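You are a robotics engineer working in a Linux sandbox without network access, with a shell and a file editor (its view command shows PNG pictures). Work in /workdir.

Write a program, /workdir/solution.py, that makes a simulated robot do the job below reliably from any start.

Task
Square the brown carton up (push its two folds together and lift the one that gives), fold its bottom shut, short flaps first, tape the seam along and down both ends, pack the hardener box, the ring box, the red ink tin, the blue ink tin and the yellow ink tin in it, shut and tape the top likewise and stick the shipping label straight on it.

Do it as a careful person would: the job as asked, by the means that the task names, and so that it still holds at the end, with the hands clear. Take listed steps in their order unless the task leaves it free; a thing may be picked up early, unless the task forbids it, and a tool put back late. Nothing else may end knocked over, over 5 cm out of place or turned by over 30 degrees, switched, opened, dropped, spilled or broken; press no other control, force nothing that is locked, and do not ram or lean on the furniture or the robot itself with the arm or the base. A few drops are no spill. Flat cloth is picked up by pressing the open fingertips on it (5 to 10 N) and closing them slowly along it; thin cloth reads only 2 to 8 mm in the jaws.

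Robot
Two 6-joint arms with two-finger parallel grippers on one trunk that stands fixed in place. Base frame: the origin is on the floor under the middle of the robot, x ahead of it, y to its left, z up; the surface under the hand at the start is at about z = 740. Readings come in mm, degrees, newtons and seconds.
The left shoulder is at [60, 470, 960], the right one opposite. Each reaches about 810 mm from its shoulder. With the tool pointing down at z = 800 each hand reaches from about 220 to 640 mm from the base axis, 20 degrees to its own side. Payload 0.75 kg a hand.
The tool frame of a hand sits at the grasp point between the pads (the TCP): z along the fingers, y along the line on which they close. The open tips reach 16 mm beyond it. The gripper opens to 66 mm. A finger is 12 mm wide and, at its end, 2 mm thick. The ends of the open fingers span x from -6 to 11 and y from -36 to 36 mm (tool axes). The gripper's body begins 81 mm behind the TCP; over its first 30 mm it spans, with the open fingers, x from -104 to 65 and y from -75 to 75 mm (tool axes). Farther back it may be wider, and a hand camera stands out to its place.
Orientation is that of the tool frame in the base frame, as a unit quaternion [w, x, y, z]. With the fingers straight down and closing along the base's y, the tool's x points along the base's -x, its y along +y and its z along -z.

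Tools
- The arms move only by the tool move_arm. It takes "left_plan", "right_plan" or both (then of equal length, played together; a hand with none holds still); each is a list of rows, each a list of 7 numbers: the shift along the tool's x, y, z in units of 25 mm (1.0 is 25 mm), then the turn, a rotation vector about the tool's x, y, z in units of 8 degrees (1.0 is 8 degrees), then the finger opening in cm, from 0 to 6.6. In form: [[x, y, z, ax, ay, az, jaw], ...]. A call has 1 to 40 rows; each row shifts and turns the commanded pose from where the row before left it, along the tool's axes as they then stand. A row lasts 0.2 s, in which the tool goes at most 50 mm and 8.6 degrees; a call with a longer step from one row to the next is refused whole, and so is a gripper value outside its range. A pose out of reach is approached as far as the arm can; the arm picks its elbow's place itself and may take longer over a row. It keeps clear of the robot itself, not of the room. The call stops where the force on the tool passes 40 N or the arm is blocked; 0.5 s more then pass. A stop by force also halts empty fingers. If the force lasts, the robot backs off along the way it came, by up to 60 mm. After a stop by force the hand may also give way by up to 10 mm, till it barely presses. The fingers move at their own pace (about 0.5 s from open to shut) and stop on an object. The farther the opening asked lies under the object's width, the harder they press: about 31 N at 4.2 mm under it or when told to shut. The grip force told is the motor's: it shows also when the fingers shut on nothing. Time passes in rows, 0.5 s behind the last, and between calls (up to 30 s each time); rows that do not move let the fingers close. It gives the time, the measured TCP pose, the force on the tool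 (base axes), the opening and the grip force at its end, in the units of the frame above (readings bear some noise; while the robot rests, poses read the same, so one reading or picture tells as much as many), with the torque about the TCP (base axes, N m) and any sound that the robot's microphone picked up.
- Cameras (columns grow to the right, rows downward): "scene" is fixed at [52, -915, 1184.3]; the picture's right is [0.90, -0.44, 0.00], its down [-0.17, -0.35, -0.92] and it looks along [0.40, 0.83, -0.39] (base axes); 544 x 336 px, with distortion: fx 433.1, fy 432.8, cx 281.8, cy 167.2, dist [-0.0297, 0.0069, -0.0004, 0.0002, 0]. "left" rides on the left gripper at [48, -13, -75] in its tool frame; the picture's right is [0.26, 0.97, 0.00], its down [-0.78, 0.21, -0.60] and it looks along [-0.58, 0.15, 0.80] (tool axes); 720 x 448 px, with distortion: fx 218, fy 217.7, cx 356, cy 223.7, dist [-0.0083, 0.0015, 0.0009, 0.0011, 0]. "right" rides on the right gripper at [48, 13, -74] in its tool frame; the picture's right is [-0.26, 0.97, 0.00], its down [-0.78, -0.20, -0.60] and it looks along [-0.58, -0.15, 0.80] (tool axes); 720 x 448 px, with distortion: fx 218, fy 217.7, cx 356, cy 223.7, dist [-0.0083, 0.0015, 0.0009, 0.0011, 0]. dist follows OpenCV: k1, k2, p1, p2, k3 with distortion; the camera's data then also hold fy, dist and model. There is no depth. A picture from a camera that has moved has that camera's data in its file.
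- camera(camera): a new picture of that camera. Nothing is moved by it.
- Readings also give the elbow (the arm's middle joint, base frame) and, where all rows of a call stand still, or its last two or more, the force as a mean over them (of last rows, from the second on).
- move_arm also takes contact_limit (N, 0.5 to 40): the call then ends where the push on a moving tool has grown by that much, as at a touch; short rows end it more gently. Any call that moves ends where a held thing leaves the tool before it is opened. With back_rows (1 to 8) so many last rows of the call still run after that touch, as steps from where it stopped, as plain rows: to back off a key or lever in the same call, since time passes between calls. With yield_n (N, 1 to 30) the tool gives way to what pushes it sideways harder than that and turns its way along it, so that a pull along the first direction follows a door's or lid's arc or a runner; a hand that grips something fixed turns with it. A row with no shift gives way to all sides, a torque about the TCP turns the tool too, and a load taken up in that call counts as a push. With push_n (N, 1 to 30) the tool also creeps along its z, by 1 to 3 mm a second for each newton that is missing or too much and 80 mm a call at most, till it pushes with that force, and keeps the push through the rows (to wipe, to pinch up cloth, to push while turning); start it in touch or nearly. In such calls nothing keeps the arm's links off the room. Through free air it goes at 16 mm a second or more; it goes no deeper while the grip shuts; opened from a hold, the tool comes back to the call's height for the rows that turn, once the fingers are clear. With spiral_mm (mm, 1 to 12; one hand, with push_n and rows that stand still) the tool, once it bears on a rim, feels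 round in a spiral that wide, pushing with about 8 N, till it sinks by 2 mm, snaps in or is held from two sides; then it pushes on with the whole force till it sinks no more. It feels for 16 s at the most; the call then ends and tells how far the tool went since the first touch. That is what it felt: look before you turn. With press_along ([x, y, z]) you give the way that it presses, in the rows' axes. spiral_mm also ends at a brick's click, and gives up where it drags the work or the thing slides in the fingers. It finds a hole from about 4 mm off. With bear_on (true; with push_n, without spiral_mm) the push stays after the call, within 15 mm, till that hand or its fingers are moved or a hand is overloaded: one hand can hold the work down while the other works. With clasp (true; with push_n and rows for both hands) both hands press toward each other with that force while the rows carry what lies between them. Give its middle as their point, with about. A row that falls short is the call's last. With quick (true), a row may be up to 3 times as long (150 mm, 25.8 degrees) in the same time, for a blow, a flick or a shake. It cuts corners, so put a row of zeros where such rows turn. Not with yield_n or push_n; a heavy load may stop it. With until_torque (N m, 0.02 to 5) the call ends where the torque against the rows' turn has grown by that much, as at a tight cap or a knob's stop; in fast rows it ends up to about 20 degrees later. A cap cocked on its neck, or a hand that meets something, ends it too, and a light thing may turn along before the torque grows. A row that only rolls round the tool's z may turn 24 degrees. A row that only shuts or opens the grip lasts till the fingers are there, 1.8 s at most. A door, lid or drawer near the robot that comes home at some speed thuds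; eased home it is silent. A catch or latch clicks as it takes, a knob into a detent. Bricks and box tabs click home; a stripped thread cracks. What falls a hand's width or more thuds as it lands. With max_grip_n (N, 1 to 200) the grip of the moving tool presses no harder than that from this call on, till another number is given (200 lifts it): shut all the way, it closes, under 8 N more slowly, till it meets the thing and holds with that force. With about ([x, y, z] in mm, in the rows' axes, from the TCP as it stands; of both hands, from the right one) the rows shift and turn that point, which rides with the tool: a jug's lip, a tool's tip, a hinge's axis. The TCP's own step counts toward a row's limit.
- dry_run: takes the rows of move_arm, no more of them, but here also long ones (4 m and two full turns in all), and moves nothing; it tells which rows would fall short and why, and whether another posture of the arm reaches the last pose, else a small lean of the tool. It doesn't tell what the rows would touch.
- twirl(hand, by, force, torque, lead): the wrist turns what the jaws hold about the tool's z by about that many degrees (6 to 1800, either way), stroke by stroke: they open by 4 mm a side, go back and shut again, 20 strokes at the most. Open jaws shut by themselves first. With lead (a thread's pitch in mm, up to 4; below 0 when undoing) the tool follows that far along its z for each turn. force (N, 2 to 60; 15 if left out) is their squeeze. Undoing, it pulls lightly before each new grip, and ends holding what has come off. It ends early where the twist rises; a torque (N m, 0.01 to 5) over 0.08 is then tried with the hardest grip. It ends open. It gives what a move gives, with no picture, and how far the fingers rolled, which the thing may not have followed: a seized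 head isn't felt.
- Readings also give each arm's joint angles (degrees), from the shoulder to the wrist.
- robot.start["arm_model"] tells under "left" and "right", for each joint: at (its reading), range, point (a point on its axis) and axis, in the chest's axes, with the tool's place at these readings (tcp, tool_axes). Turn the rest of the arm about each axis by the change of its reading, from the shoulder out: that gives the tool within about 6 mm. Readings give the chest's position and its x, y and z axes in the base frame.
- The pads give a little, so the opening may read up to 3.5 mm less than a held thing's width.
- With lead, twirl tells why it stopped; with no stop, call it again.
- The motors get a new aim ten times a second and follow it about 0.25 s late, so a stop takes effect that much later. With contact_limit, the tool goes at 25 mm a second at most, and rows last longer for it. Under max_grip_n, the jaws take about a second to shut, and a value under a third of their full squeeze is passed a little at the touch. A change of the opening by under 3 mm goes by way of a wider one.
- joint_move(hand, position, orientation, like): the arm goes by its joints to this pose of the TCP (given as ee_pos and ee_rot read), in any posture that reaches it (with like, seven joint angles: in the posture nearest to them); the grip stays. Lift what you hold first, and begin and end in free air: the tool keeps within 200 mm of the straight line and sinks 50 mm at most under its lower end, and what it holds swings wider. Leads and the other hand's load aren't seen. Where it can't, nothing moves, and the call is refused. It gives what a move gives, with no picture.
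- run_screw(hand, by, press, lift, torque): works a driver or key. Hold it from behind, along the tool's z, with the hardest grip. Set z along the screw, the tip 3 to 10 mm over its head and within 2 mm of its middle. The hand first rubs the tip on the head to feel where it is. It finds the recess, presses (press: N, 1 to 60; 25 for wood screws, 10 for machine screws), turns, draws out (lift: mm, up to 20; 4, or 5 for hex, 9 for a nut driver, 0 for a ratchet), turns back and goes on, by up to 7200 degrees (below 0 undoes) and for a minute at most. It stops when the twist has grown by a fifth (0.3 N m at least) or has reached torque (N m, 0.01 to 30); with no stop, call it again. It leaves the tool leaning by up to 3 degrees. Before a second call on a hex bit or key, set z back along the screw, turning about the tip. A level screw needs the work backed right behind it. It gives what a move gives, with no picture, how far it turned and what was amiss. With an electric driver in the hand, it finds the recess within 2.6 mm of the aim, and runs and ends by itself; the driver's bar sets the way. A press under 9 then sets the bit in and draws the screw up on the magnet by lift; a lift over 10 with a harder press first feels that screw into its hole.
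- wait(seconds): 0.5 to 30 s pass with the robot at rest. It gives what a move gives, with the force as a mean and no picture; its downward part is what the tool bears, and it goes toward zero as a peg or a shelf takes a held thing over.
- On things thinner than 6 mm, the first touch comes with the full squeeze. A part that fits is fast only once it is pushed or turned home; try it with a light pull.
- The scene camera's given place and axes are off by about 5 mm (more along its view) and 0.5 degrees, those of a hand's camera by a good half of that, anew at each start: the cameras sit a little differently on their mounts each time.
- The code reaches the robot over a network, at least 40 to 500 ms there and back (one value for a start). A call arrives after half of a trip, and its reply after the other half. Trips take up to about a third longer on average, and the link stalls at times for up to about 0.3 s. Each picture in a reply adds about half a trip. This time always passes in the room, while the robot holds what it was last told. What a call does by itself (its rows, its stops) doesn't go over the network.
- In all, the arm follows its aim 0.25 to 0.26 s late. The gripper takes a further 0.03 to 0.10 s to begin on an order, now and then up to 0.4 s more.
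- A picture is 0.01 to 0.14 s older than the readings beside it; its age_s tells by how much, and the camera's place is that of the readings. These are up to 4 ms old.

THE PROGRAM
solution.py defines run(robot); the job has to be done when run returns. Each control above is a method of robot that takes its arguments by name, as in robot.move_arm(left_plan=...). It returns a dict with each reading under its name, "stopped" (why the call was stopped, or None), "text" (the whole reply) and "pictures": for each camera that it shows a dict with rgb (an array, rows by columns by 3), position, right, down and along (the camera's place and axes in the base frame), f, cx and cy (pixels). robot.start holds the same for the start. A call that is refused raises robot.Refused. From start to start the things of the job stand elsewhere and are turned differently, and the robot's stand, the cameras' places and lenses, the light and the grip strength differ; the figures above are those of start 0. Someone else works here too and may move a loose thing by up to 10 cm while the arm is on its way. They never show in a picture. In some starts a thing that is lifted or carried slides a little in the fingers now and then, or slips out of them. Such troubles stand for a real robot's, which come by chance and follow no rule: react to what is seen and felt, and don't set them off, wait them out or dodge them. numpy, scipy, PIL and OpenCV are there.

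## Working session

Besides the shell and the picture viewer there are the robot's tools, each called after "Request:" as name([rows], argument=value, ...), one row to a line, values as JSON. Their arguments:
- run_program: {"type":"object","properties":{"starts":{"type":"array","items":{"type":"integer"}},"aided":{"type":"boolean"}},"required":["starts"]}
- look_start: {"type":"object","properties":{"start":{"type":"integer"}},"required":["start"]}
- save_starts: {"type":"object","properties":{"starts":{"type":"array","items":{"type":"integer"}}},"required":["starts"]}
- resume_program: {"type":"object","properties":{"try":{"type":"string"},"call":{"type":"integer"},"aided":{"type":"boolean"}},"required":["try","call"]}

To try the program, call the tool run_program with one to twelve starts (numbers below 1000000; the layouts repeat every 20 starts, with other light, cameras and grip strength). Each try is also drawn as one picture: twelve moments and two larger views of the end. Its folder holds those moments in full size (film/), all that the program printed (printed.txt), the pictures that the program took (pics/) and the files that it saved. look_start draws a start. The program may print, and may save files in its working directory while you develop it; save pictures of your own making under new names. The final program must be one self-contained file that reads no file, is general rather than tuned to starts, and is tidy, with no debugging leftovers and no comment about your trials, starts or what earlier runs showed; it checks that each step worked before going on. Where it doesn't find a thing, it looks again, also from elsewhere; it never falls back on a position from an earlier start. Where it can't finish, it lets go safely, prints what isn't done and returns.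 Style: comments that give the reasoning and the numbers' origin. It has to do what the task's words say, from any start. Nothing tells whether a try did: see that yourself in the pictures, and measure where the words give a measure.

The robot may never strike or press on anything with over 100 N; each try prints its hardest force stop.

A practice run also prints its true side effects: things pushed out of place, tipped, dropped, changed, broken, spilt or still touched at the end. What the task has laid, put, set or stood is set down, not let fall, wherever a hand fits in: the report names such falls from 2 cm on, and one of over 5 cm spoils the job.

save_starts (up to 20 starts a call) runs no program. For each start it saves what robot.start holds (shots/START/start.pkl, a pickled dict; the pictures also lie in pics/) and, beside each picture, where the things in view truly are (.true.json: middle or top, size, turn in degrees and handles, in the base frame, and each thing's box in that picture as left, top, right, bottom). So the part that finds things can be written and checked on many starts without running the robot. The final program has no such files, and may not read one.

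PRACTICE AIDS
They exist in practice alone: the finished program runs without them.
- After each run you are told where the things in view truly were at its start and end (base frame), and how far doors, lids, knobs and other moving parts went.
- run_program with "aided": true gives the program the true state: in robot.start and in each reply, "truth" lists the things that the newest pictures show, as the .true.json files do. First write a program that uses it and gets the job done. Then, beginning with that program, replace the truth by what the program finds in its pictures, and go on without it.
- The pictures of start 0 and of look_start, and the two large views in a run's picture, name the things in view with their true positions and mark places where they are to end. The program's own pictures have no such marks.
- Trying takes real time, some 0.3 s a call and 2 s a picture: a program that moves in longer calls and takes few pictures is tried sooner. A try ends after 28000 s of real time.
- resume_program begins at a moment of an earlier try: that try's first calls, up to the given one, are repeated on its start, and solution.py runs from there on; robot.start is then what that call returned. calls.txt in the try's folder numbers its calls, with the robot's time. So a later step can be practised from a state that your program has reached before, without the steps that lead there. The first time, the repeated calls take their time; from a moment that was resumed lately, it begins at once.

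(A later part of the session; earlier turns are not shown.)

```bash
cd /workdir; cat src/c_view.py src/d_room.py src/e_carton.py src/dev.py; cat build.sh
```

```text
# ----------------------------------------------------------------------------------------------
# Pictures
# ----------------------------------------------------------------------------------------------

# A finger as its hand's camera sees it: z, half width and thickness of some sections. The rail
# that carries the fingers covers the picture from this part of its height on.
FINGER = [(17, 8, 3), (-10, 16, 13), (-28, 22, 22), (-40, 26, 29), (-52, 28, 32), (-76, 20, 34)]
RAIL_ROW = 0.9
SPHERE = np.array([unit((x, y, z)) for x in (-1, 0, 1) for y in (-1, 0, 1) for z in (-1, 0, 1) if x or y or z])


class View:
    """One picture with its lens and the pose of its camera (x right, y down, z along)."""

    def __init__(self, rig, camera, picture):
        self.rgb = np.ascontiguousarray(picture["rgb"])
        self.height, self.width = self.rgb.shape[:2]
        self.focal = vec(picture["f"], picture.get("fy", picture["f"]))
        self.centre = vec(picture["cx"], picture["cy"])
        self.dist = np.array(picture.get("dist", np.zeros(5)), float)
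        self.told = Pose(picture["position"], axes(picture["along"], picture["right"]))
        self.rig, self.camera = rig, camera
        self.arm = rig.arms.get(camera)
        if self.arm:
            self.q = self.arm.q
            self.on_tool = forward(camera, self.q).inv() @ self.told
        self.place()
        self.free = self.uncovered()

    def place(self):
        """Put the camera where the calibration, as it now stands, has it."""
        if self.arm:
            self.tool = forward(self.camera, self.q + self.arm.error(self.q))
            self.pose = self.tool @ self.on_tool @ self.rig.mounts[self.camera]
        else:
            self.pose = self.told @ self.rig.mounts[self.camera]

    def uncovered(self):
        """1 where no part of the robot is in the way."""
        free = np.ones((self.height, self.width), np.float32)
        for arm in self.rig.arms.values():
            if arm is self.arm:
                free[int(RAIL_ROW * self.height):] = 0
                for side in (-1, 1):
                    self.fill(free, self.tool @ [(x, side * (arm.width / 2 + y), z) for z, half, thick in FINGER
                                                 for x in (-half, half) for y in (-1, thick)], 0)
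                continue
            for ball in balls_of(arm):
                if (ball[:3] - self.pose.p) @ self.pose.R[:, 2] > 2 * ball[3]:
                    self.fill(free, ball[:3] + (ball[3] + 8) * SPHERE, 0)
        return free

    def fill(self, image, points, value, scale=1.0):
        """Paint the outline of a convex body into an image of `scale` times the picture's size."""
        pixels = self.project(points)
        pixels = (pixels[pixels[:, 0] > -9e3] + 0.5) * scale - 0.5
        if len(pixels) > 2:
            cv2.fillConvexPoly(image, cv2.convexHull(np.int32(np.round(pixels * 16))), value, shift=4)

    def project(self, points, pose=None):
        """Pixels of base-frame points. Points behind the camera land far outside the picture."""
        c = (pose or self.pose).inv() @ np.asarray(points, float)
        xy = np.clip(c[..., :2] / np.maximum(c[..., 2:], 1e-3), -20, 20)
        x, y = xy[..., 0], xy[..., 1]
        k1, k2, p1, p2, k3 = self.dist
        r2 = np.minimum(x * x + y * y, 5.0)
        gain = 1 + r2 * (k1 + r2 * (k2 + r2 * k3))
        bent = np.stack([x * gain + 2 * p1 * x * y + p2 * (r2 + 2 * x * x),
                         y * gain + p1 * (r2 + 2 * y * y) + 2 * p2 * x * y], -1)
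        return np.where(c[..., 2:] > 1, bent * self.focal + self.centre, -1e4)

    def rays(self, pixels, pose=None):
        K = np.array([[self.focal[0], 0, self.centre[0]], [0, self.focal[1], self.centre[1]], [0, 0, 1]])
        xy = cv2.undistortPoints(np.asarray(pixels, float).reshape(-1, 1, 2), K, self.dist)[:, 0]
        return np.column_stack([xy, np.ones(len(xy))]) @ (pose or self.pose).R.T

    def on_plane(self, pixels, point, normal=Z, pose=None):
        """Where the rays through pixels meet a plane."""
        rays, eye = self.rays(pixels, pose), (pose or self.pose).p
        return eye + rays * ((point - eye) @ normal / (rays @ normal))[:, None]

    def at_height(self, pixels, z, pose=None):
        return self.on_plane(pixels, z * Z, Z, pose)

    def inside(self, pixels, margin=2):
        return ((pixels[..., 0] >= margin) & (pixels[..., 0] < self.width - 1 - margin)
                & (pixels[..., 1] >= margin) & (pixels[..., 1] < self.height - 1 - margin))


def sample(image, pixels):
    """The image's values at pixels (any shape x 2), interpolated."""
    flat = np.asarray(pixels, np.float32).reshape(-1, 2)
    parts = [cv2.remap(image, flat[i:i + 30000, None], None, cv2.INTER_LINEAR,
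                       borderMode=cv2.BORDER_REPLICATE) for i in range(0, len(flat), 30000)]
    return np.concatenate(parts).reshape(pixels.shape[:-1] + image.shape[2:])


# ----------------------------------------------------------------------------------------------
# Clearance: the arms are sets of balls, everything else a set of blocks.
# ----------------------------------------------------------------------------------------------

def block(frame, x, y, z):
    """A block from its extents along a frame's axes, as (pose of its middle, half sizes)."""
    low, high = np.sort(np.array([x, y, z], float), axis=1).T
    return frame @ Pose((low + high) / 2), (high - low) / 2


TABLE_BLOCK = block(Pose(), (0, 1500), (-1500, 1500), (TABLE - 300, TABLE))
STAND_BLOCK = block(Pose(), (-300, 170), (-700, 700), (500, 833))


def hand_balls(side, opening):
    """x, y, z and radius in the tool frame, measured in pictures of one hand by the other.
    The first FINGER_BALLS of them are the fingers."""
    balls = []
    for z, half_width, r in ((12, 7, 2.5), (3, 10, 4), (-10, 14, 6.5), (-28, 20, 10), (-52, 27, 14)):
        balls += [(a * (half_width - r), b * (opening / 2 + r), z, r) for a in (-1, 1) for b in (-1, 1)]
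    balls += [(x, y, -86, 14) for x in (-7, 7) for y in np.linspace(-65, 65, 9)]
    balls += [(x, y, z, 16) for x, z in ((-99, -111), (-104, -119), (-76, -122), (-78, -129)) for y in (-11, 11)]
    balls += [(-52, 0, -125, 16), (-12, 0, -115, 33), (30, 0, -90, 12), (52, 13 * MIRROR[side], -82, 14),
              (0, 0, -160, 38), (0, 0, -HAND, 40)]
    return np.array(balls, float)


FINGER_BALLS = 20


def arm_balls(side, q, opening, held=None):
    """The balls of the hand, of what it holds and of the two links, in the base frame."""
    tool, points, _ = chain(side, q)
    balls = hand_balls(side, opening)
    if held is not None:
        balls = np.vstack([balls, held])
    links = np.vstack([np.linspace(points[3], points[2], 7)[1:], np.linspace(points[2], points[1], 6)[1:4]])
    return np.vstack([np.column_stack([tool @ balls[:, :3], balls[:, 3]]),
                      np.column_stack([links, np.full(len(links), 40.0)])])


def gap_to_blocks(balls, blocks):
    if not blocks:
        return np.inf
    middles = np.array([pose.p for pose, _ in blocks])
    turns = np.array([pose.R for pose, _ in blocks])
    halves = np.array([half for _, half in blocks])
    beyond = np.abs((balls[None, :, :3] - middles[:, None]) @ turns) - halves[:, None]
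    distance = np.linalg.norm(np.maximum(beyond, 0), axis=2) + np.minimum(beyond.max(2), 0)
    return (distance - balls[:, 3]).min()


def gap_between(balls, others):
    distance = np.linalg.norm(balls[:, None, :3] - others[None, :, :3], axis=2)
    return (distance - balls[:, None, 3] - others[None, :, 3]).min()


def ease(arm, poses, blocks, opening=OPEN, held=None, touched=(), others=None, near=None):
    """How freely an arm passes through tool poses: the least of its gaps (mm) and joint margins
    (degrees), with the joint angles at the first pose. The fingers may meet the `touched` blocks.
    Of the two wrist postures it takes the better, or the one nearest to `near`."""
    first = inverse(arm.side, poses[0], near)
    flipped = np.r_[first[:3], wrap(first[3] + 180), -first[4], wrap(first[5] + 180)]
    best = None
    for start in ([first, flipped] if near is None else [first]):
        track = [start]
        for pose in poses[1:]:
            q = inverse(arm.side, pose, track[-1])
            track.append(track[-1] + wrap(q - track[-1]))
        # With the wrist straight, its two rolls line up and must spin to follow a small turn.
        margin = min(min(joint_margin(q - arm.offsets) - 4, abs(q[4])) for q in track)
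        if best is None or margin > best[0] + 10 or margin > best[0] < 10:
            best = margin, track
    room, track = best
    for q in track:
        if room < -30:
            break
        balls = arm_balls(arm.side, q, opening, held)
        room = min(room, gap_to_blocks(balls, [STAND_BLOCK, *blocks]),
                   gap_to_blocks(balls[FINGER_BALLS:], [TABLE_BLOCK, *touched]))
        if others is not None:
            room = min(room, gap_between(balls, others) - 10)
    return room, track[0]


# About how far the hand's farthest part goes (mm) for each degree of each joint.
SWEEP = vec(10, 10, 8, 3.5, 3.8, 2)


def route(start, end, gap, wanted=25.0):
    """Joint angles (one row for each arm) to pass on the way from start to end so that gap(q)
    stays over `wanted`; near the two ends it may be as small as it is there. Two trees of free
    moves grow till they meet."""
    ends = [(q, gap(q) - 2) for q in (start, end)]
    if gap(end) < 0:
        raise Trouble("an arm has no room where it should go")

    def apart(a, b):
        return np.linalg.norm((a - b) * SWEEP, axis=-1).max(-1)

    def clear(q):
        return gap(q) >= min(wanted, *(there + 0.1 * apart(q, at) for at, there in ends))

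    def reach(a, b):
        last = a
        for q in np.linspace(a, b, int(apart(a, b) / 15) + 2)[1:]:
            if not clear(q):
                return last, False
            last = q
        return b, True

    if reach(start, end)[1]:
        return [end]
    chance = np.random.default_rng(0)
    trees = [[start]], [[end]]
    for k in range(1500):
        spread = min(10 + k / 3, 90)
        low = np.clip(np.minimum(start, end) - spread, JOINT_MIN + 12, JOINT_MAX - 6)
        high = np.clip(np.maximum(start, end) + spread, JOINT_MIN + 12, JOINT_MAX - 6)
        aim = chance.uniform(low, high)
        for tree in (trees[k % 2], trees[1 - k % 2]):
            branch = tree[np.argmin(apart(np.array([branch[-1] for branch in tree]), aim))]
            aim, met = reach(branch[-1], aim)
            tree.append(branch + [aim])
        if met:
            rest, way = trees[0][-1][1:] + trees[1][-1][-2::-1], [start]
            while rest:
                skip = next((i for i in range(len(rest) - 1, 0, -1) if reach(way[-1], rest[i])[1]), 0)
                way.append(rest[skip])
                rest = rest[skip + 1:]
            return way[1:]
    raise Trouble("an arm finds no free way")


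def balls_of(arm, q=None):
    q = arm.q if q is None else q
    return arm_balls(arm.side, q + arm.offsets, max(arm.jaw, arm.width), arm.held)


def travel(rig, blocks, **ends):
    """Take one or both arms through free air to poses or to joint angles."""
    arms = [rig.arms[side] for side in ends]
    end = np.array([arm.joints_for(e) if isinstance(e, Pose) else e for arm, e in zip(arms, ends.values())])
    resting = [balls_of(arm) for arm in rig.arms.values() if arm not in arms]
    blocks = [TABLE_BLOCK, STAND_BLOCK, *blocks]

    def gap(joints):
        moving = [balls_of(arm, q) for arm, q in zip(arms, joints)]
        return min(gap_to_blocks(np.vstack(moving), blocks), gap_between(*moving, *resting) - 10)

    way = route(np.array([arm.goal_q for arm in arms]), end, gap)
    stopped = rig.move(**{side: [joints[k] for joints in way] for k, side in enumerate(ends)})
    if stopped:
        raise Trouble(f"an arm was stopped on its way ({stopped})")


def attitude(lean, azimuth, spin):
    """The tool pointing down, its x turned to the heading `spin`, then leaned so that its body
    goes toward the heading `azimuth`."""
    return rot(heading(azimuth + 90), lean) @ axes(-Z, heading(spin))


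# ----------------------------------------------------------------------------------------------
# The carton. Squared up, its frame sits in its middle: x from the left end wall to the right one,
# z toward its top.
# ----------------------------------------------------------------------------------------------

BOARD = 3.5
HALF_LENGTH, HALF_WIDTH = 113.75, 83.3      # to the walls' outer faces
SHORT_HINGE, LONG_HINGE = 46.5, 50.5        # from the middle to the flaps' creases
FLAP = 80.0


def flap_frame(box, end, outward, angle):
    """A flap's frame: origin in the middle of its crease, x along the crease, y out of its outer
    face, z toward its free edge. `end` is 1 (top) or -1, `outward` its wall's normal in the
    carton's frame, `angle` 0 open and 90 shut."""
    short = abs(outward[0]) > 0.5
    crease = outward * ((HALF_LENGTH if short else HALF_WIDTH) - BOARD / 2)
    along = end * Z * cos(angle) - outward * sin(angle)
    face = outward * cos(angle) + end * Z * sin(angle)
    return box @ Pose(crease + end * (SHORT_HINGE if short else LONG_HINGE) * Z,
                      np.column_stack([np.cross(face, along), face, along]))


def flap_block(box, end, outward, angle):
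    half = 77 if abs(outward[0]) > 0.5 else 110
    return block(flap_frame(box, end, outward, angle), (-half, half), (-BOARD / 2, BOARD / 2), (0, FLAP))


def wall_blocks(box):
    x, y, z = (-HALF_LENGTH, HALF_LENGTH), (-HALF_WIDTH, HALF_WIDTH), (-LONG_HINGE, LONG_HINGE)
    return ([block(box, (s * HALF_LENGTH, s * (HALF_LENGTH - BOARD)), y, z) for s in (-1, 1)]
            + [block(box, x, (s * HALF_WIDTH, s * (HALF_WIDTH - BOARD)), z) for s in (-1, 1)])


def carton_blocks(box, top=(0, 0), bottom=(0, 0)):
    """Walls and flaps; `top` and `bottom` are the angles of the short and of the long flaps."""
    return wall_blocks(box) + [flap_block(box, end, s * outward, angle)
                               for end, angles in ((1, top), (-1, bottom))
                               for outward, angle in zip((X, Y), angles) for s in (-1, 1)]


import pickle as _pk, time as _tm
class Logged:
    """Development wrapper: logs every call."""
    def __init__(self, robot, base=0):
        self._r=robot; self.start=robot.start; self.Refused=robot.Refused; self.n=base; self.log=[]; self.truth={}
        self._take(robot.start); self.last=robot.start; self.t0=_tm.time()
    def _take(self,r):
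        self.fresh=r.get('truth',[])
        for t in self.fresh:
            self.truth[t['name']]=t
    def note(self,rig):
        self.log[-1]['aim']={s:(a.aim.p.copy(),a.aim.R.copy()) for s,a in rig.arms.items()}
    def __getattr__(self,name):
        f=getattr(self._r,name)
        def call(**kw):
            self.n+=1
            r=f(**kw); self._take(r); self.last=r
            e={k:v for k,v in r.items() if k!='pictures'}
            e['pictures']={}
            for c,p in r.get('pictures',{}).items():
                fn=f'c{self.n:03d}_{c}.png'; cv2.imwrite(fn,p['rgb'][:,:,::-1])
                e['pictures'][c]={**{k:v for k,v in p.items() if k!='rgb'},'file':fn}
            self.log.append(dict(n=self.n,call=name,kw=kw,reply=e,wall=_tm.time()-self.t0))
            for ln in r.get('text','').split('\n'):
                if 'out of reach' in ln: print(f'[{self.n}]',ln[:200])
            if r.get('stopped'): print(f'[{self.n}] stopped:',r['stopped'])
            for k in r:
                if 'sound' in k or 'hear' in k: print(f'[{self.n}]',k,r[k])
            return r
        return call
    def dump(self):
        _pk.dump(dict(start={k:v for k,v in self.start.items()},log=self.log),open('log.pkl','wb'))
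np.set_printoptions(precision=1,suppress=True,linewidth=200)

CAL4={'left':([-1.0,-0.84,1.86,2.85,-1.09,1.3],[0,0.02,-0.21,0.6,0.02,0],[1.6,3.06,-2.2],[-0.05,0.15,0.06]),
      'right':([0.92,-0.8,0.72,-1.19,-2.05,-0.19],[0,0.11,-0.08,1.05,0.15,0],[-1.39,-3.04,-0.14],[-0.22,0.16,0.14])}
def set_cal(rig,cal):
    for s,(o,g,p,r) in cal.items():
        a=rig.arms[s]; a.offsets=vec(*o); a.sag=vec(*g); rig.mounts[s]=Pose(p,from_rotvec(r))
def checkpoint(rig,name,extra=None):
    r=rig.robot
    if r.log and r.log[-1]['call']!='move_arm': rig.stay(rig.left)
    def enc(o):
        if isinstance(o,Rig): return ('RIG',)
        if isinstance(o,Arm): return ('ARM',o.side)
        if isinstance(o,View): return None
        if isinstance(o,dict): return {k:enc(v) for k,v in o.items()}
        if isinstance(o,list): return [enc(v) for v in o]
        if type(o).__name__ in globals() and hasattr(o,'__dict__'): return ('OBJ',type(o).__name__,enc(o.__dict__))
        return o
    _pk.dump(dict(n=r.n,arms={s:enc(a.__dict__) for s,a in rig.arms.items()},truth=r.truth,extra=enc(extra)),open(f'ck_{name}.pkl','wb'))
    print(f'CHECKPOINT {name} call {r.n} t={r.last.get("time")}')
def restore(robot,path):
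    d=_pk.load(open('/workdir/runs/'+path,'rb'))
    robot=Logged(robot,d['n']); robot.truth={**d['truth'],**robot.truth}; rig=Rig(robot)
    def dec(o):
        if isinstance(o,tuple) and len(o) and isinstance(o[0],str):
            if o[0]=='RIG': return rig
            if o[0]=='ARM': return rig.arms[o[1]]
            if o[0]=='OBJ':
                x=object.__new__(globals()[o[1]]); x.__dict__.update(dec(o[2])); return x
        if isinstance(o,dict): return {k:dec(v) for k,v in o.items()}
        if isinstance(o,list): return [dec(v) for v in o]
        return o
    for s,a in rig.arms.items(): a.__dict__.update(dec(d['arms'][s]))
    return rig,dec(d['extra'])
def tell(rig,tag='',cam=None):
    r=rig.robot
    if cam:
        for c in cam.split(): rig.look(c)
    T=r.truth; fresh={t['name'] for t in r.fresh}
    s=f'[{r.n}] {tag}:'
    for a in rig.arms.values(): s+=f' {a.side[0].upper()} err{a.pose.p-a.goal.p} F{a.force.round()} w{a.width:.0f}'
    def now(n):
        n='brown carton '+n
        return ('%.0f'%T[n]['now']+('' if n in fresh else '?')) if n in T else '-'
    if 'brown carton' in T:
        c=T['brown carton']; s+=f" | C{[int(v) for v in c['centre']]}{'' if 'brown carton' in fresh else '?'} y{c['yaw']:.0f} t{c['tilt']}"
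        s+=' W '+now('left wall')+'/'+now('right wall')+' B '+' '.join(now(k+' bottom flap') for k in ('left','right','front','back'))+' T '+' '.join(now(k+' top flap') for k in ('left','right','front','back'))
    print(s)
def run(robot):
    if RESUME: rig,st=restore(robot,RESUME)
    else: rig,st=Rig(Logged(robot)),{}
    try: main(rig,st)
    except Exception:
        import traceback; print(traceback.format_exc()[-900:])
    finally: rig.robot.dump()
RESUME=None
def tip(p,R): return Pose(p,R).ahead(-TIP)
CAM_ON_TOOL={'left':Pose([48,-13,-75],axes([-.58,.15,.8],[.26,.97,0])),'right':Pose([48,13,-74],axes([-.58,-.15,.8],[-.26,.97,0]))}
def watch(side,eye,target,up=Z):
    """tool pose that puts the target in the finger-free upper part of the picture"""
    d=unit(target-eye); R=axes(d,up)@rot_y(10)
    return Pose(eye-R@CAM_ON_TOOL[side].p,R)
def at(p,R,c): return Pose(p-R@vec(*c),R)
def true_box(rig):
    T=rig.robot.truth; c=lambda n: vec(*T['brown carton'+n]['centre'])
    x=unit(c(' right wall')-c(' left wall')); mid=(c(' right wall')+c(' left wall'))/2
    y=mid-c(' back wall')
    return Pose(mid,axes(np.cross(x,y),x))
ITEMS=[block(Pose([546,110,740]),(-60,60),(-60,60),(0,76)),block(Pose([409,-526,740],rot_z(10)),(-154,154),(-63,63),(0,58)),block(Pose([350,150,740]),(-120,120),(-135,150),(0,40)),block(Pose([779,-220,740]),(-90,90),(-200,200),(0,270))]
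def upside(rig):
    T=rig.robot.truth; c=lambda n: vec(*T['brown carton'+n]['centre'])
    x=c(' right wall')-c(' left wall'); return Pose([*((c(' right wall')+c(' left wall'))/2)[:2],870.5],rot_z(atan2(x[1],x[0]))@rot_x(180))
def gun(p,l,phi):
    xg=-(l*cos(phi)+Z*sin(phi)); n=np.cross(l,-Z)
    return Pose(p,axes(n,xg))
def gshow(rig,tag,grasp,cams='scene'):
    tell(rig,tag,cams); g=rig.robot.truth['red tape gun']; print('      gun',g['centre'],g['tilt'],'err',vec(*g['centre'])-(rig.right.pose@grasp.inv())@vec(-141.5,50.5,0),[t for t in rig.robot.fresh if 'tape' in t['name'] and 'gun' not in t['name']])
GUN_BALLS=np.array([(0,0,z,14) for z in (-14,14)]+[(-35,15,-10,25),(-105.5,58.5,0,60)]+[(x,33.5,0,20) for x in (-185,-215,-245,-278)],float)
def held_gun(grasp): return np.column_stack([grasp.inv()@GUN_BALLS[:,:3],GUN_BALLS[:,3]])
#!/bin/bash
# build.sh exp/foo.py : library parts + dev wrapper + experiment -> solution.py
cd /workdir; cat src/[a-c]_*.py $(ls src/[d-y]_*.py 2>/dev/null) src/dev.py "$@" > solution.py; python3 -m py_compile solution.py
```

```bash
cd /workdir; for f in e5 e11 e13 e19 e20 e23 e24; do echo "### $f"; cat exp/$f.py; done
```

```text
### e5

def tip(p,R): return Pose(p,R).ahead(-TIP)
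def corner(p,R): return Pose(p-R@vec(-6,0,16),R)
def main(rig,st):
    set_cal(rig,CAL4); L,R=rig.left,rig.right
    ang=lambda: rig.robot.truth['brown carton left wall']['now']
    al,ar=22,8
    t=rig.robot.truth['brown carton']; C=Pose([*t['centre'][:2],740],rot_z(t['yaw'])); u=C.R[:,0]
    RL=axes(-Z*cos(al)+u*sin(al),-u); RR=axes(-Z*cos(ar)-u*sin(ar),u)
    pl=C@vec(-116,0,5); pr=C@vec(280,0,4)
    rig.move(left=Swing(corner(pl+Z*50,RL)),right=Swing(corner(pr+Z*50,RR)))
    rig.move(left=corner(pl+Z*20,RL),right=corner(pr+Z*20,RR),step=15); rig.settle(L,R)
    rig.move(left=corner(pl,RL),right=corner(pr,RR),step=6)
    checkpoint(rig,'down')
    PL=corner(C@vec(-110,0,4.5),RL); PR=corner(C@vec(271,0,4),RR)
    rig.move(left=Press(PL,3*u-Z),right=Press(PR,-3*u),step=4); tell(rig,'touch','scene')
    for F in (10,15,20,25,29):
        rig.move(left=Press(PL,F*u-Z),right=Press(PR,-F*u)); tell(rig,f'F{F}','scene')
        rig.move(right=Press(PR.moved(14*Z),-F*u),step=4); tell(rig,f'  lift','scene')
        if ang()>5: break
        rig.move(right=Press(PR,-F*u),step=4)
    checkpoint(rig,'start')
    for a,F in ((12,F),(20,F*.7),(30,10),(45,8),(60,6),(75,5),(90,5)):
        ar=8+a*0.3; RR=axes(-Z*cos(ar)-u*sin(ar),u)
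        h=vec(220+160*cos(a),0,160*sin(a)); d=C.R@unit(h)
        PR=corner(C@(h+vec(-110+1+3.5*sin(a),0,3.5-5)),RR)
        rig.move(left=Press(PL,F*u*(d@u)-Z),right=Press(PR,-F*d),step=8); tell(rig,f'a{a}','scene')
    checkpoint(rig,'up')
    rig.move(right=PR.moved(u*50),step=8); tell(rig,'back','scene right')
### e11

RESUME='008_start4/ck_start.pkl'
def at(p,R,c): return Pose(p-R@vec(*c),R)
def main(rig,st):
    L,R=rig.left,rig.right
    C=Pose([380,-120,740],rot_z(-90)); u=C.R[:,0]
    def left(al,x=0,z=4.5): return at(C@vec(-110+x,0,z),axes(-Z*cos(al)+u*sin(al),-u),(-6,0,16))
    def right(a,ar): return at(C@vec(111+160*cos(a),0,160*sin(a)+8*max(cos(a),0)+2),axes(-Z*cos(ar)-u*sin(ar),u),(-9,0,6))
    for a,F,N,al,ar in ((12,22,0,22,8),(20,14,0,22,8),(30,8,0,24,4),(45,5,0,28,-4),(60,3,1,32,-12),(72,2,3,36,-20),(80,1,4,38,-25)):
        d=C.R@unit(vec(220+160*cos(a),0,160*sin(a))); w=u*cos(a)+Z*sin(a)
        f=-F*d-N*w
        rig.move(left=Press(left(al,z=12*sin(al)),-(f@u)*u-Z),right=Press(right(a,ar),f),step=10)
        if a>=45: tell(rig,f'a{a}','scene')
    checkpoint(rig,'a80')
    rig.move(left=[left(38,-30,15),left(30,-90,100)]); tell(rig,'left off','scene')
    for a,N in ((90,4),(105,3),(120,2)):
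        w=u*cos(a)+Z*sin(a)
        rig.move(right=Press(right(a,-25),-N*w-u),step=10); tell(rig,f'a{a}','scene')
    checkpoint(rig,'a120')
    rig.move(right=[right(105,-25),right(90,-25).moved(3*Z),right(75,-25).moved(15*Z)],step=8); tell(rig,'free','scene')
    rig.robot.wait(seconds=10); tell(rig,'later','scene')
    checkpoint(rig,'free')
### e13

RESUME='018_start4/ck_a90.pkl'
def at(p,R,c): return Pose(p-R@vec(*c),R)
def main(rig,st):
    L,R=rig.left,rig.right
    C=Pose([382,-200,740],rot_z(-90)); u=C.R[:,0]
    def right(a,ar,dx=0): return at(C@vec(dx+111+160*cos(a),0,160*sin(a)+8*max(cos(a),0)+2),axes(-Z*cos(ar)-u*sin(ar),u),(-9,0,6))
    P=L.goal
    rig.move(left=P.moved(-15*u+3*Z),step=4); tell(rig,'left off','scene')
    rig.move(left=[P.moved(-60*u+60*Z),Swing(Pose([330,200,980],DOWN))]); tell(rig,'left away','scene')
    for a,N,dx in ((105,3,0),(120,1,0),(135,1,10),(150,1,30),(165,1,50)):
        rig.move(right=Press(right(a,-25,dx),-N*Z),step=10); tell(rig,f'a{a}','scene')
    checkpoint(rig,'flat')
    for a in (150,130,110,95,80):
        rig.move(right=right(a,-25,50).moved(6*Z),step=10); tell(rig,f'a{a}','scene')
    rig.move(right=right(70,-25,50).moved(40*Z),step=10); tell(rig,f'free','scene')
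    rig.robot.wait(seconds=20); tell(rig,'later','scene')
    checkpoint(rig,'free')
### e19

RESUME='020_start4/ck_free.pkl'
ITEMS=[block(Pose([546,110,740]),(-60,60),(-60,60),(0,76)),block(Pose([409,-526,740],rot_z(10)),(-154,154),(-63,63),(0,58)),block(Pose([350,150,740]),(-120,120),(-135,150),(0,40))]
def roll(rig,B0,B1,F=8):
    path=[B0,B0.moved(Z*25)]
    for t in np.linspace(0,1,7)[1:-1]:
        b=B0.toward(B1,t); b.p[2]=TABLE+18+abs(b.R[2,1])*HALF_WIDTH+abs(b.R[2,2])*130.5; path.append(b)
    path+=[B1.moved(Z*18),B1]
    grips={}
    for arm,s in ((rig.left,-1),(rig.right,1)):
        c=[]
        for beta in (10,18,25,33):
            for t in (0.3,0.4,0.5,0.6,0.7):
                up=B0.toward(B1,t).R[2]
                g=at(s*(HALF_LENGTH-2)*X+15*B0.R[2],axes(-s*X*cos(beta)-up*sin(beta),-up),(-6,0,16))
                e,q=min(ease(arm,[b@g for b in path],ITEMS),ease(arm,[B0@g],[],touched=carton_blocks(B0)),key=lambda a:a[0])
                c.append((e,beta,t,g,q))
        print([(round(a[0]),a[1],a[2]) for a in c])
        e,beta,t,g,q=max(c,key=lambda a:a[0]); print(arm.side,e,beta,t,q); grips[arm.side]=(g,q,s)
    def both(b,F=0,back=0): return {k:Press((b@g).moved(b.R[:,0]*s*back),-s*F*b.R[:,0]) for k,(g,q,s) in grips.items()}
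    rig.move(**{k:Swing(p.moved(Z*110),grips[k][1]) for k,p in both(B0,0,35).items()})
    rig.move(**both(B0,0,15)); rig.settle(rig.left,rig.right)
    rig.move(**both(B0,0),step=5); rig.move(**both(B0,F),step=5); tell(rig,'clasp','scene'); rig.move(**both(path[1],F),step=10); tell(rig,'lift','scene')
    rig.move(**{k:[both(b,F)[k] for b in path[2:5]] for k in SIDES},step=15,turn=4); tell(rig,'mid','scene')
    rig.move(**{k:[both(b,F)[k] for b in path[5:-1]] for k in SIDES},step=15,turn=4); tell(rig,'over','scene'); b=true_box(rig); print(b.p,path[-2].p,rotvec(b.R@B1.R.T))
    rig.move(**both(B1,F),step=4); tell(rig,'down','scene')
    rig.move(**both(B1,0)); rig.move(**both(B1,0,22),step=4); tell(rig,'free','scene left right'); b=true_box(rig); print(b.p,B1.p,rotvec(b.R@B1.R.T))
def main(rig,st):
    L,R=rig.left,rig.right
    B0=true_box(rig); B0=Pose([*B0.p[:2],TABLE+HALF_WIDTH],rot_z(-89)@rot_x(-90)); print(B0.p,B0.R)
    B1=Pose([380,-190,TABLE+130.5],rot_z(-80)@rot_x(180))
    roll(rig,B0,B1)
    checkpoint(rig,'stood')
### e20

RESUME='027_start4/ck_stood.pkl'
def main(rig,st):
    L,R=rig.left,rig.right
    L.jaw=R.jaw=0
    W={'left':vec(345,-85,917),'right':vec(403,-301,917)}; u=heading(-75); n={'left':-heading(-75-6),'right':heading(-75-6)}
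    B=Pose([374,-193,870.5],rot_z(-77)@rot_x(180)); L.held=R.held=None
    def goal(k,a,r=60,lean=25):
        lean=36 if k=='left' else 20
        o=n[k]; along=Z*cos(a)-o*sin(a); face=o*cos(a)+Z*sin(a)
        return tip(W[k]+along*r+face*4,axes(-Z*cos(lean)-o*sin(lean),-heading(15)))
    [travel(rig,rig.arms[k],goal(k,-25),carton_blocks(B)+ITEMS) for k in SIDES]; rig.settle(L,R); tell(rig,'ready','scene'); print(L.q,R.q)
    a=-25
    for top in (60,90,115,140):
        rig.move(**{k:[goal(k,b) for b in np.linspace(a,top,6)[1:]] for k in SIDES},step=10); tell(rig,f'to {top}','scene left')
        a=top-70
        rig.move(**{k:[goal(k,b) for b in np.linspace(top,a,4)[1:]] for k in SIDES},step=10); tell(rig,f'  back','scene right')
    rig.robot.wait(seconds=15); tell(rig,'later','scene right')
    checkpoint(rig,'short')
### e23

RESUME='030_start4/ck_creased.pkl'
def main(rig,st):
    L,R=rig.left,rig.right
    rig.move(left=Swing(Pose([330,200,1000],DOWN)))
    B=upside(rig); o=-B.R[:,0]; v=-B.R[:,1]; W=B.p+112*o+46.5*Z
    Rr=axes(-Z*cos(10)+v*sin(10),-v)
    def goal(w,z): return tip(W-o*(w/2-6)+v*10+Z*z,Rr)
    rig.move(right=goal(66,50)); rig.move(right=goal(66,-32),step=10); tell(rig,'in','right')
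    for w in (45,28,12):
        R.jaw=w; rig.move(right=goal(w+6,-32),step=4,max_grip_n=15)
    rig.stay(R); tell(rig,f'w{w}','right')
    W=W+vec(0,50,0); rig.move(right=goal(18,-32),step=8); tell(rig,'dragged','right scene')
    R.jaw=66; rig.move(right=[goal(66,-25),goal(66,50)],step=10); tell(rig,'out','right scene')
    checkpoint(rig,'creased')
    B=upside(rig); L.jaw=R.jaw=0; u=B.R[:,0]; v=-B.R[:,1]; print(B.p,u,v)
    AT={}
    def goal(k,a,Rk=None,r=60):
        o=v if k=='right' else -v
        s=MIRROR[k]; along=Z*cos(a)-o*sin(a); face=o*cos(a)+Z*sin(a)
        return tip(B.p+50.5*Z+81.5*o+s*u*25+along*r+face*4,AT[k] if Rk is None else Rk)
    for k in SIDES:
        o=v if k=='right' else -v; c=[]
        for lean in (25,35,45,55):
            for az in range(0,360,20):
                for spin in range(0,360,20):
                    Rk=attitude(lean,az,spin)
                    if -Rk[:,2]@o<sin(18): continue
                    e,q=ease(rig.arms[k],[goal(k,a,Rk) for a in (-25,30,90)],ITEMS,0,touched=carton_blocks(B,bottom=(90,90)),others=None if k=='left' else arm_balls('left',inverse('left',goal('left',90)),0))
                    c.append((e,lean,az,spin))
        print(max(c)); AT[k]=attitude(*max(c)[1:])
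    rig.move(right=R.goal.moved(Z*50),max_grip_n=200)
    for k in SIDES: travel(rig,rig.arms[k],goal(k,-25),carton_blocks(B,bottom=(64,0))+ITEMS)
    rig.settle(L,R); tell(rig,'ready','scene'); print(L.q,R.q)
    a=-25
    for top in (20,45,70,92):
        print('gap',gap_between(*[arm_balls(k,inverse(k,goal(k,top)),0) for k in SIDES]))
        rig.move(**{k:[goal(k,b) for b in np.linspace(a,top,3)[1:]] for k in SIDES},step=10); tell(rig,f'to {top}','scene left'); a=top
    checkpoint(rig,'long')
    rig.move(**{k:[goal(k,60),goal(k,30).moved(Z*20)] for k in SIDES},step=10); tell(rig,f'back','scene left')
    checkpoint(rig,'folded')
### e24

RESUME='031_start4/ck_creased.pkl'
def main(rig,st):
    L,R=rig.left,rig.right
    B=upside(rig); L.jaw=R.jaw=0; u=B.R[:,0]; v=-B.R[:,1]; print(B.p,u,v)
    AT={}
    def goal(k,a,Rk=None):
        o=v if k=='right' else -v; r=66-max(a,0)/9
        s=MIRROR[k]; along=Z*cos(a)-o*sin(a); face=o*cos(a)+Z*sin(a)
        return Press(tip(B.p+50.5*Z+81.5*o+s*u*4+along*r+face*4,AT[k] if Rk is None else Rk),-face*(a>=0)*270/r)
    AT={'left':attitude(55,140,320),'right':attitude(35,300,300)}
    rig.move(right=R.goal.moved(Z*50),max_grip_n=200)
    for k in SIDES: travel(rig,rig.arms[k],goal(k,-25),carton_blocks(B,bottom=(90,0))+ITEMS)
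    rig.settle(L,R); tell(rig,'ready','scene'); print(L.q,R.q)
    rig.work(**{k:[goal(k,a) for a in (-2,10,20,32,45,60,75,89)] for k in SIDES}); tell(rig,'shut','scene left')
    checkpoint(rig,'long')
    rig.move(**{k:[goal(k,60).moved(0),goal(k,30).moved(Z*20)] for k in SIDES},step=10); tell(rig,f'back','scene left')
    checkpoint(rig,'folded')
```

```bash
cd /workdir; for f in e25 e26 e27 e28 e29 s1; do echo "### $f"; cat exp/$f.py; done; cat tools/lib.py tools/mock.py tools/mont.py
```

```text
### e25

RESUME='034_start4/ck_folded.pkl'
def main(rig,st):
    L,R=rig.left,rig.right
    B=upside(rig); u=B.R[:,0]; l=-u; az=B.yaw+180; box=carton_blocks(B,bottom=(90,49))
    rig.move(left=L.goal.moved(Z*30),right=R.goal.moved(Z*30))
    G=Pose([409,-526,769],rot_z(10))@Pose([141.5,-50.5,0])
    tau=38; grasp=Pose([-203,33.5,-7],axes(-Z*cos(tau)+X*sin(tau),X)); P=G@grasp
    R.jaw=50; travel(rig,R,P.moved(Z*70),box+ITEMS); rig.settle(R)
    rig.move(right=P,step=12); rig.settle(R); rig.grip(R,0); gshow(rig,'grip',grasp,'right')
    tau=53; grasp=Pose([-203,33.5,-7],axes(-Z*cos(tau)+X*sin(tau),X))
    R.load,R.load_point=4,grasp.inv()@vec(-120,45,0); R.touch_point=grasp.inv().p
    rig.move(right=P.moved(Z*80),step=10); rig.move(right=P.moved(Z*150)); R.held=held_gun(grasp)
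    L.jaw=66; hold=lambda h: at(B.p+l*70+Z*(52.5+h),attitude(33,az,az),(6,0,16))
    travel(rig,L,hold(70),box+ITEMS); rig.settle(L)
    E=B.p+u*113.75+Z*52.3
    P=gun(E+u*40-Z*60,l,105)@grasp; print(R.joints_for(P))
    travel(rig,R,P,box+[ITEMS[0],ITEMS[2],ITEMS[3]]); rig.settle(R); gshow(rig,'hover',grasp,'scene left right')
    checkpoint(rig,'hover')
    rig.work(left=[Press(hold(h),-F*Z) for h,F in ((40,2),(20,7),(0,15))]); gshow(rig,'held',grasp,'scene left')
    checkpoint(rig,'held')
    B=upside(rig); E=B.p+u*113.75+Z*52.3
    rig.move(right=[gun(E+u*13-Z*60,l,105)@grasp,Press(gun(E+u*12-Z*60,l,105)@grasp,5*l)],step=6); gshow(rig,'press',grasp)
    rig.move(right=Press(gun(E+u*12-Z*5,l,105)@grasp,5*l),step=6); gshow(rig,'up',grasp)
    rig.move(right=[Press(gun(E+12*(u*cos(a)+Z*sin(a)),l,105)@grasp,-5*(u*cos(a)+Z*sin(a))) for a in (0,30,60,90)],step=6); gshow(rig,'edge',grasp)
    rig.move(right=Press(gun(E+12*Z+l*60,l,105)@grasp,-5*Z),step=6); gshow(rig,'top',grasp,'scene left right')
    checkpoint(rig,'top')
### e26

RESUME='035_start4/ck_held.pkl'
def main(rig,st):
    L,R=rig.left,rig.right
    B=upside(rig); u=B.R[:,0]; l=-u; E=B.p+u*113.75+Z*52.3
    tau=58; grasp=Pose([-208.7,33.5,-13.5],axes(-Z*cos(tau)+X*sin(tau),X)); R.touch_point=grasp.inv().p
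    rig.move(right=gun(E+u*20-Z*80,l,100)@grasp,step=10); rig.settle(R)
    z=-80
    for F in (3,6,9,12):
        rig.move(right=Press(gun(E+u*12+Z*z,l,100)@grasp,F*l),step=6); rig.stay(R,5); z+=15
        rig.move(right=Press(gun(E+u*12+Z*z,l,100)@grasp,F*l),step=6); gshow(rig,f'F{F}',grasp); print('      lack',R.shortfall())
    checkpoint(rig,'wall')
    rig.move(right=Press(gun(E+u*12+Z*0,l,100)@grasp,4*l),step=6); gshow(rig,'up',grasp); print('      lack',R.shortfall())
    rig.move(right=gun(E+u*12+Z*30,l,100)@grasp,step=6); gshow(rig,'free',grasp); print('      lack',R.shortfall())
    checkpoint(rig,'free')
### e27

RESUME='036_start4/ck_free.pkl'
def main(rig,st):
    L,R=rig.left,rig.right
    B=upside(rig); u=B.R[:,0]; l=-u; E=B.p+u*113.75+Z*52.3
    tau=58; grasp=Pose([-208.7,33.5,-13.5],axes(-Z*cos(tau)+X*sin(tau),X))
    def G(s,z,phi): return gun(E+l*s+Z*z,l,phi)@grasp
    rig.move(right=[G(8,22,100),G(8,13,100),Press(G(8,12,100),-7*Z)],step=6); gshow(rig,'top',grasp); print('      lack',R.shortfall())
    for s,F in ((40,7),(70,5),(100,3)):
        rig.move(right=[Press(R.goal,-F*Z),Press(G(s,12,100),-F*Z)],step=6); gshow(rig,f's{s}',grasp); print('      lack',R.shortfall())
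    P=L.goal; rig.move(left=[P,P.moved(Z*40)],step=8); gshow(rig,'left off',grasp,'scene left')
    rig.move(left=P.moved(Z*60+l*150)); travel(rig,L,watch('left',B.p+l*300+Z*130+X*130,B.p+l*110+Z*40),ITEMS+carton_blocks(B,bottom=(90,90)))
    checkpoint(rig,'half')
    rig.move(right=[Press(R.goal,-7*Z),Press(G(218,12,100),-7*Z)],step=8); gshow(rig,'end',grasp,'scene left'); print('      lack',R.shortfall())
    checkpoint(rig,'end')
    rig.move(right=[G(220,14,100),G(285,14,100)],step=8); gshow(rig,'out',grasp,'scene left')
    for s,z,phi in ((285,-10,100),(283,-25,100),(280,-36,100)):
        rig.move(right=G(s,z,phi),step=8); gshow(rig,f'{z}',grasp,'left'); print('      lack',R.shortfall())
    checkpoint(rig,'low')
    rig.move(right=[G(300,-25,105),G(300,30,105)],step=8); gshow(rig,'away',grasp,'scene left')
### e28

RESUME='037_start4/ck_low.pkl'
def main(rig,st):
    L,R=rig.left,rig.right
    B=upside(rig); u=B.R[:,0]; l=-u; E=B.p+u*113.75+Z*52.3
    tau=58; grasp=Pose([-208.7,33.5,-13.5],axes(-Z*cos(tau)+X*sin(tau),X))
    def G(s,z,phi): return gun(E+l*(227.5+s)+Z*z,l,phi)@grasp
    side=np.cross(Z,l); print(side)
    rig.move(right=G(55,-30,100),step=5)
    travel(rig,L,watch('left',B.p+l*230+Z*50+side*150,B.p+l*140+Z*30),ITEMS+carton_blocks(B,bottom=(90,90)))
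    gshow(rig,'start',grasp,'left')
    checkpoint(rig,'out')
    for s in (48,42,36,30,24):
        rig.move(right=G(s,-32,100),step=3); gshow(rig,f'{s}',grasp,'left');print('      lack',R.shortfall())
    checkpoint(rig,'low')
    rig.move(right=[G(60,-30,100),G(70,20,100)],step=8); gshow(rig,'away',grasp,'scene left')
### e29

RESUME='037_start4/ck_low.pkl'
def main(rig,st):
    L,R=rig.left,rig.right
    B=upside(rig); u=B.R[:,0]; l=-u; E=B.p+u*113.75+Z*52.3
    tau=58; grasp=Pose([-208.7,33.5,-13.5],axes(-Z*cos(tau)+X*sin(tau),X))
    def G(s,z,phi): return gun(E+l*(227.5+s)+Z*z,l,phi)@grasp
    side=-np.cross(Z,l)
    rig.move(right=G(55,-30,100),step=5)
    travel(rig,L,watch('left',B.p+l*240+Z*90+side*130,B.p+l*130+Z*30),ITEMS+carton_blocks(B,bottom=(90,90)))
    gshow(rig,'start',grasp,'left')
    for s in (36,30,24):
        rig.move(right=G(s,-32,100),step=3); gshow(rig,f'{s}',grasp,'left')
    rig.move(right=[G(60,-30,100),G(70,40,100)],step=8); gshow(rig,'away',grasp,'left')
    rig.robot.wait(seconds=3); gshow(rig,'away',grasp,'left')
    checkpoint(rig,'cut')
### s1

SURVEY = {"left": [(250, 50, 1000, 15, 150, 180), (250, 300, 950, 60, 90, 150), (450, 250, 1050, 15, 330, 90),
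                   (500, 250, 1000, 60, 60, 60), (250, -50, 900, 60, 60, 60), (400, 250, 1050, 30, 180, 0),
                   (350, -50, 1000, 30, 180, 330), (250, 200, 1000, 60, 180, 330)],
          "right": [(500, -300, 950, 15, 180, 60), (450, -200, 1000, 45, 270, 150), (300, -150, 900, 45, 90, 270),
                    (350, -300, 950, 60, 150, 270), (200, -300, 1050, 45, 180, 0), (350, -650, 1100, 0, 0, 180),
                    (220, -580, 1000, 55, 240, 230), (350, -550, 1050, 45, 270, 150)]}
def main(rig,st):
    for views in zip(*SURVEY.values()):
        travel(rig,[block(Pose(),(0,900),(-900,900),(700,830)),block(Pose(),(620,900),(-600,100),(700,1020))],**{s:Pose(v[:3],attitude(*v[3:])) for s,v in zip(SIDES,views)})
        rig.look('left'); rig.look('right')
    rig.look('scene')
import pickle,sys,glob,json,os
for _f in sorted(glob.glob('/workdir/src/[a-y]_*.py')): exec(compile(open(_f).read(),_f,'exec'))
np.set_printoptions(precision=1,suppress=True,linewidth=200)
def load(run):
    d=pickle.load(open(run+'/log.pkl','rb'))
    return d['start'],d['log']
def pic(run,e):
    (c,p),=e['reply']['pictures'].items()
    return c,dict(p,rgb=cv2.imread(run+'/'+p['file'])[:,:,::-1])
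def aims(st,L):
    """yield (entry, {side:(q,q_aim)}) for the move calls of a whole (not resumed) run"""
    A={s:forward(s,np.delete(st[s+'_joint angles'],2)) for s in SIDES}
    for e in L:
        if e['call']!='move_arm': continue
        r=e['reply'];o={}
        for s in SIDES:
            q=np.delete(r[s+'_joint angles'],2)
            for row in e['kw'].get(s+'_plan',[]): A[s]=A[s]@Pose(vec(*row[:3])*25,from_rotvec(vec(*row[3:6])*8))
            if r['stopped']: A[s]=forward(s,q)
            o[s]=(q,inverse(s,A[s],q))
        yield e,o
def survey_dir(s): return f'/workdir/runs/{40+s//10:03d}_start{s}'
def all_truth(st,L):
    T={}
    for r in [st]+[e['reply'] for e in L]:
        for t in r.get('truth',[]): T[(t['name'],tuple(t['centre'])) if t['name']=='ink tin' else t['name']]=t
    return T
class _Still:
    def __init__(self,st): self.start=st
def views_of(run,rig=None,want=None):
    st,L=load(run); rig=rig or Rig(_Still(st)); out=[]
    for a in rig.arms.values(): a.read(st)
    for e in L:
        if e['call']=='camera':
            if want is None or e['n'] in want:
                c,p=pic(run,e); v=View(rig,c,p); v.n=e['n']; v.truth=e['reply'].get('truth'); out.append(v)
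        elif 'left_joint angles' in e['reply']:
            for a in rig.arms.values(): a.read(e['reply']); a.jaw=a.width
    return rig,out,all_truth(st,L)
def grid(ims,cols):
    h=max(i.shape[0] for i in ims); w=max(i.shape[1] for i in ims); M=np.zeros((h*-(-len(ims)//cols),w*cols,3),np.uint8)
    for k,i in enumerate(ims): M[k//cols*h:k//cols*h+i.shape[0],k%cols*w:k%cols*w+i.shape[1]]=i if i.ndim==3 else i[...,None]
    return M
def show(ims,cols,sc=1,name='/workdir/tmp/m.png'):
    cv2.imwrite(name,cv2.resize(grid(ims,cols),None,fx=sc,fy=sc,interpolation=cv2.INTER_AREA)[:,:,::-1])
#!/usr/bin/env python3
"""mock.py [start] : run solution.py on a purely kinematic robot (finds reach errors and bugs)."""
import sys,os,pickle,json,glob,time
os.makedirs('/workdir/tmp/mock',exist_ok=True); os.chdir('/workdir/tmp/mock')
g={'__name__':'sol'}; exec(compile(open('/workdir/solution.py').read(),'solution.py','exec'),g); globals().update({k:v for k,v in g.items() if not k.startswith('__')})
s=int(sys.argv[1]) if len(sys.argv)>1 else 4
class Mock:
    class Refused(Exception): pass
    def __init__(self):
        self.start=pickle.load(open(f'/workdir/shots/{s}/start.pkl','rb')); self.t=0
        self.start['truth']=[t for f in glob.glob(f'/workdir/shots/{s}/pics/*.true.json') for t in json.load(open(f))['things']]
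        self.q={k:np.delete(self.start[k+'_joint angles'],2) for k in SIDES}; self.aim={k:forward(k,self.q[k]) for k in SIDES}; self.w={k:66 for k in SIDES}
        if g.get('RESUME'):
            d=pickle.load(open('/workdir/runs/'+g['RESUME'],'rb')); self.start['truth']=list(d['truth'].values())
            for k in SIDES: a=d['arms'][k]; self.q[k]=a['q']; self.aim[k]=Pose(a['aim'][2]['p'],a['aim'][2]['R']); self.w[k]=a['width']
    def reply(self):
        r=dict(self.start,stopped=None,text='',pictures={},time=self.t)
        for k in SIDES: r[k+'_joint angles']=list(np.insert(self.q[k],2,0)); r[k+'_width']=self.w[k]; r[k+'_mean force']=[0,0,0]
        return r
    def move_arm(self,**kw):
        for k in SIDES:
            for row in kw.get(k+'_plan',[]):
                self.aim[k]=self.aim[k]@Pose(vec(*row[:3])*25,from_rotvec(vec(*row[3:6])*8)); self.w[k]=row[6]*10
                self.q[k]=inverse(k,self.aim[k],self.q[k])
                if joint_margin(self.q[k])<0: print('MOCK: command beyond the joints',k,self.q[k])
        self.t+=0.8+0.2*len(kw.get('left_plan') or kw['right_plan'])
        return self.reply()
    def wait(self,seconds): self.t+=seconds; return self.reply()
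    def camera(self,camera): return dict(self.reply(),pictures={camera:self.start['pictures'][camera]})
g['tell']=lambda *a,**k: None
m=Mock(); t=time.time(); g['run'](m); print('mock: robot time %.0f s, cpu %.1f s'%(m.t,time.time()-t))
#!/usr/bin/env python3
"""mont.py out cols scale files...  (file may be name:x0,y0,x1,y1 for a crop; suffix @r rotates 180)"""
import sys,os
from PIL import Image,ImageDraw
out,cols,sc=sys.argv[1],int(sys.argv[2]),float(sys.argv[3])
ims=[]
for f in sys.argv[4:]:
    rot=f.endswith('@r'); f=f[:-2] if rot else f
    crop=None
    if ':' in f: f,c=f.split(':'); crop=tuple(map(int,c.split(',')))
    im=Image.open(f).convert('RGB')
    if crop: im=im.crop(crop)
    if rot: im=im.rotate(180)
    im=im.resize((int(im.width*sc),int(im.height*sc)),Image.LANCZOS)
    ImageDraw.Draw(im).text((3,3),os.path.basename(f)[:-4],fill=(255,255,0))
    ims.append(im)
w=max(i.width for i in ims);h=max(i.height for i in ims)
M=Image.new('RGB',(w*cols,h*((len(ims)+cols-1)//cols)))
for k,i in enumerate(ims): M.paste(i,(k%cols*w,k//cols*h))
M.save(out)
```

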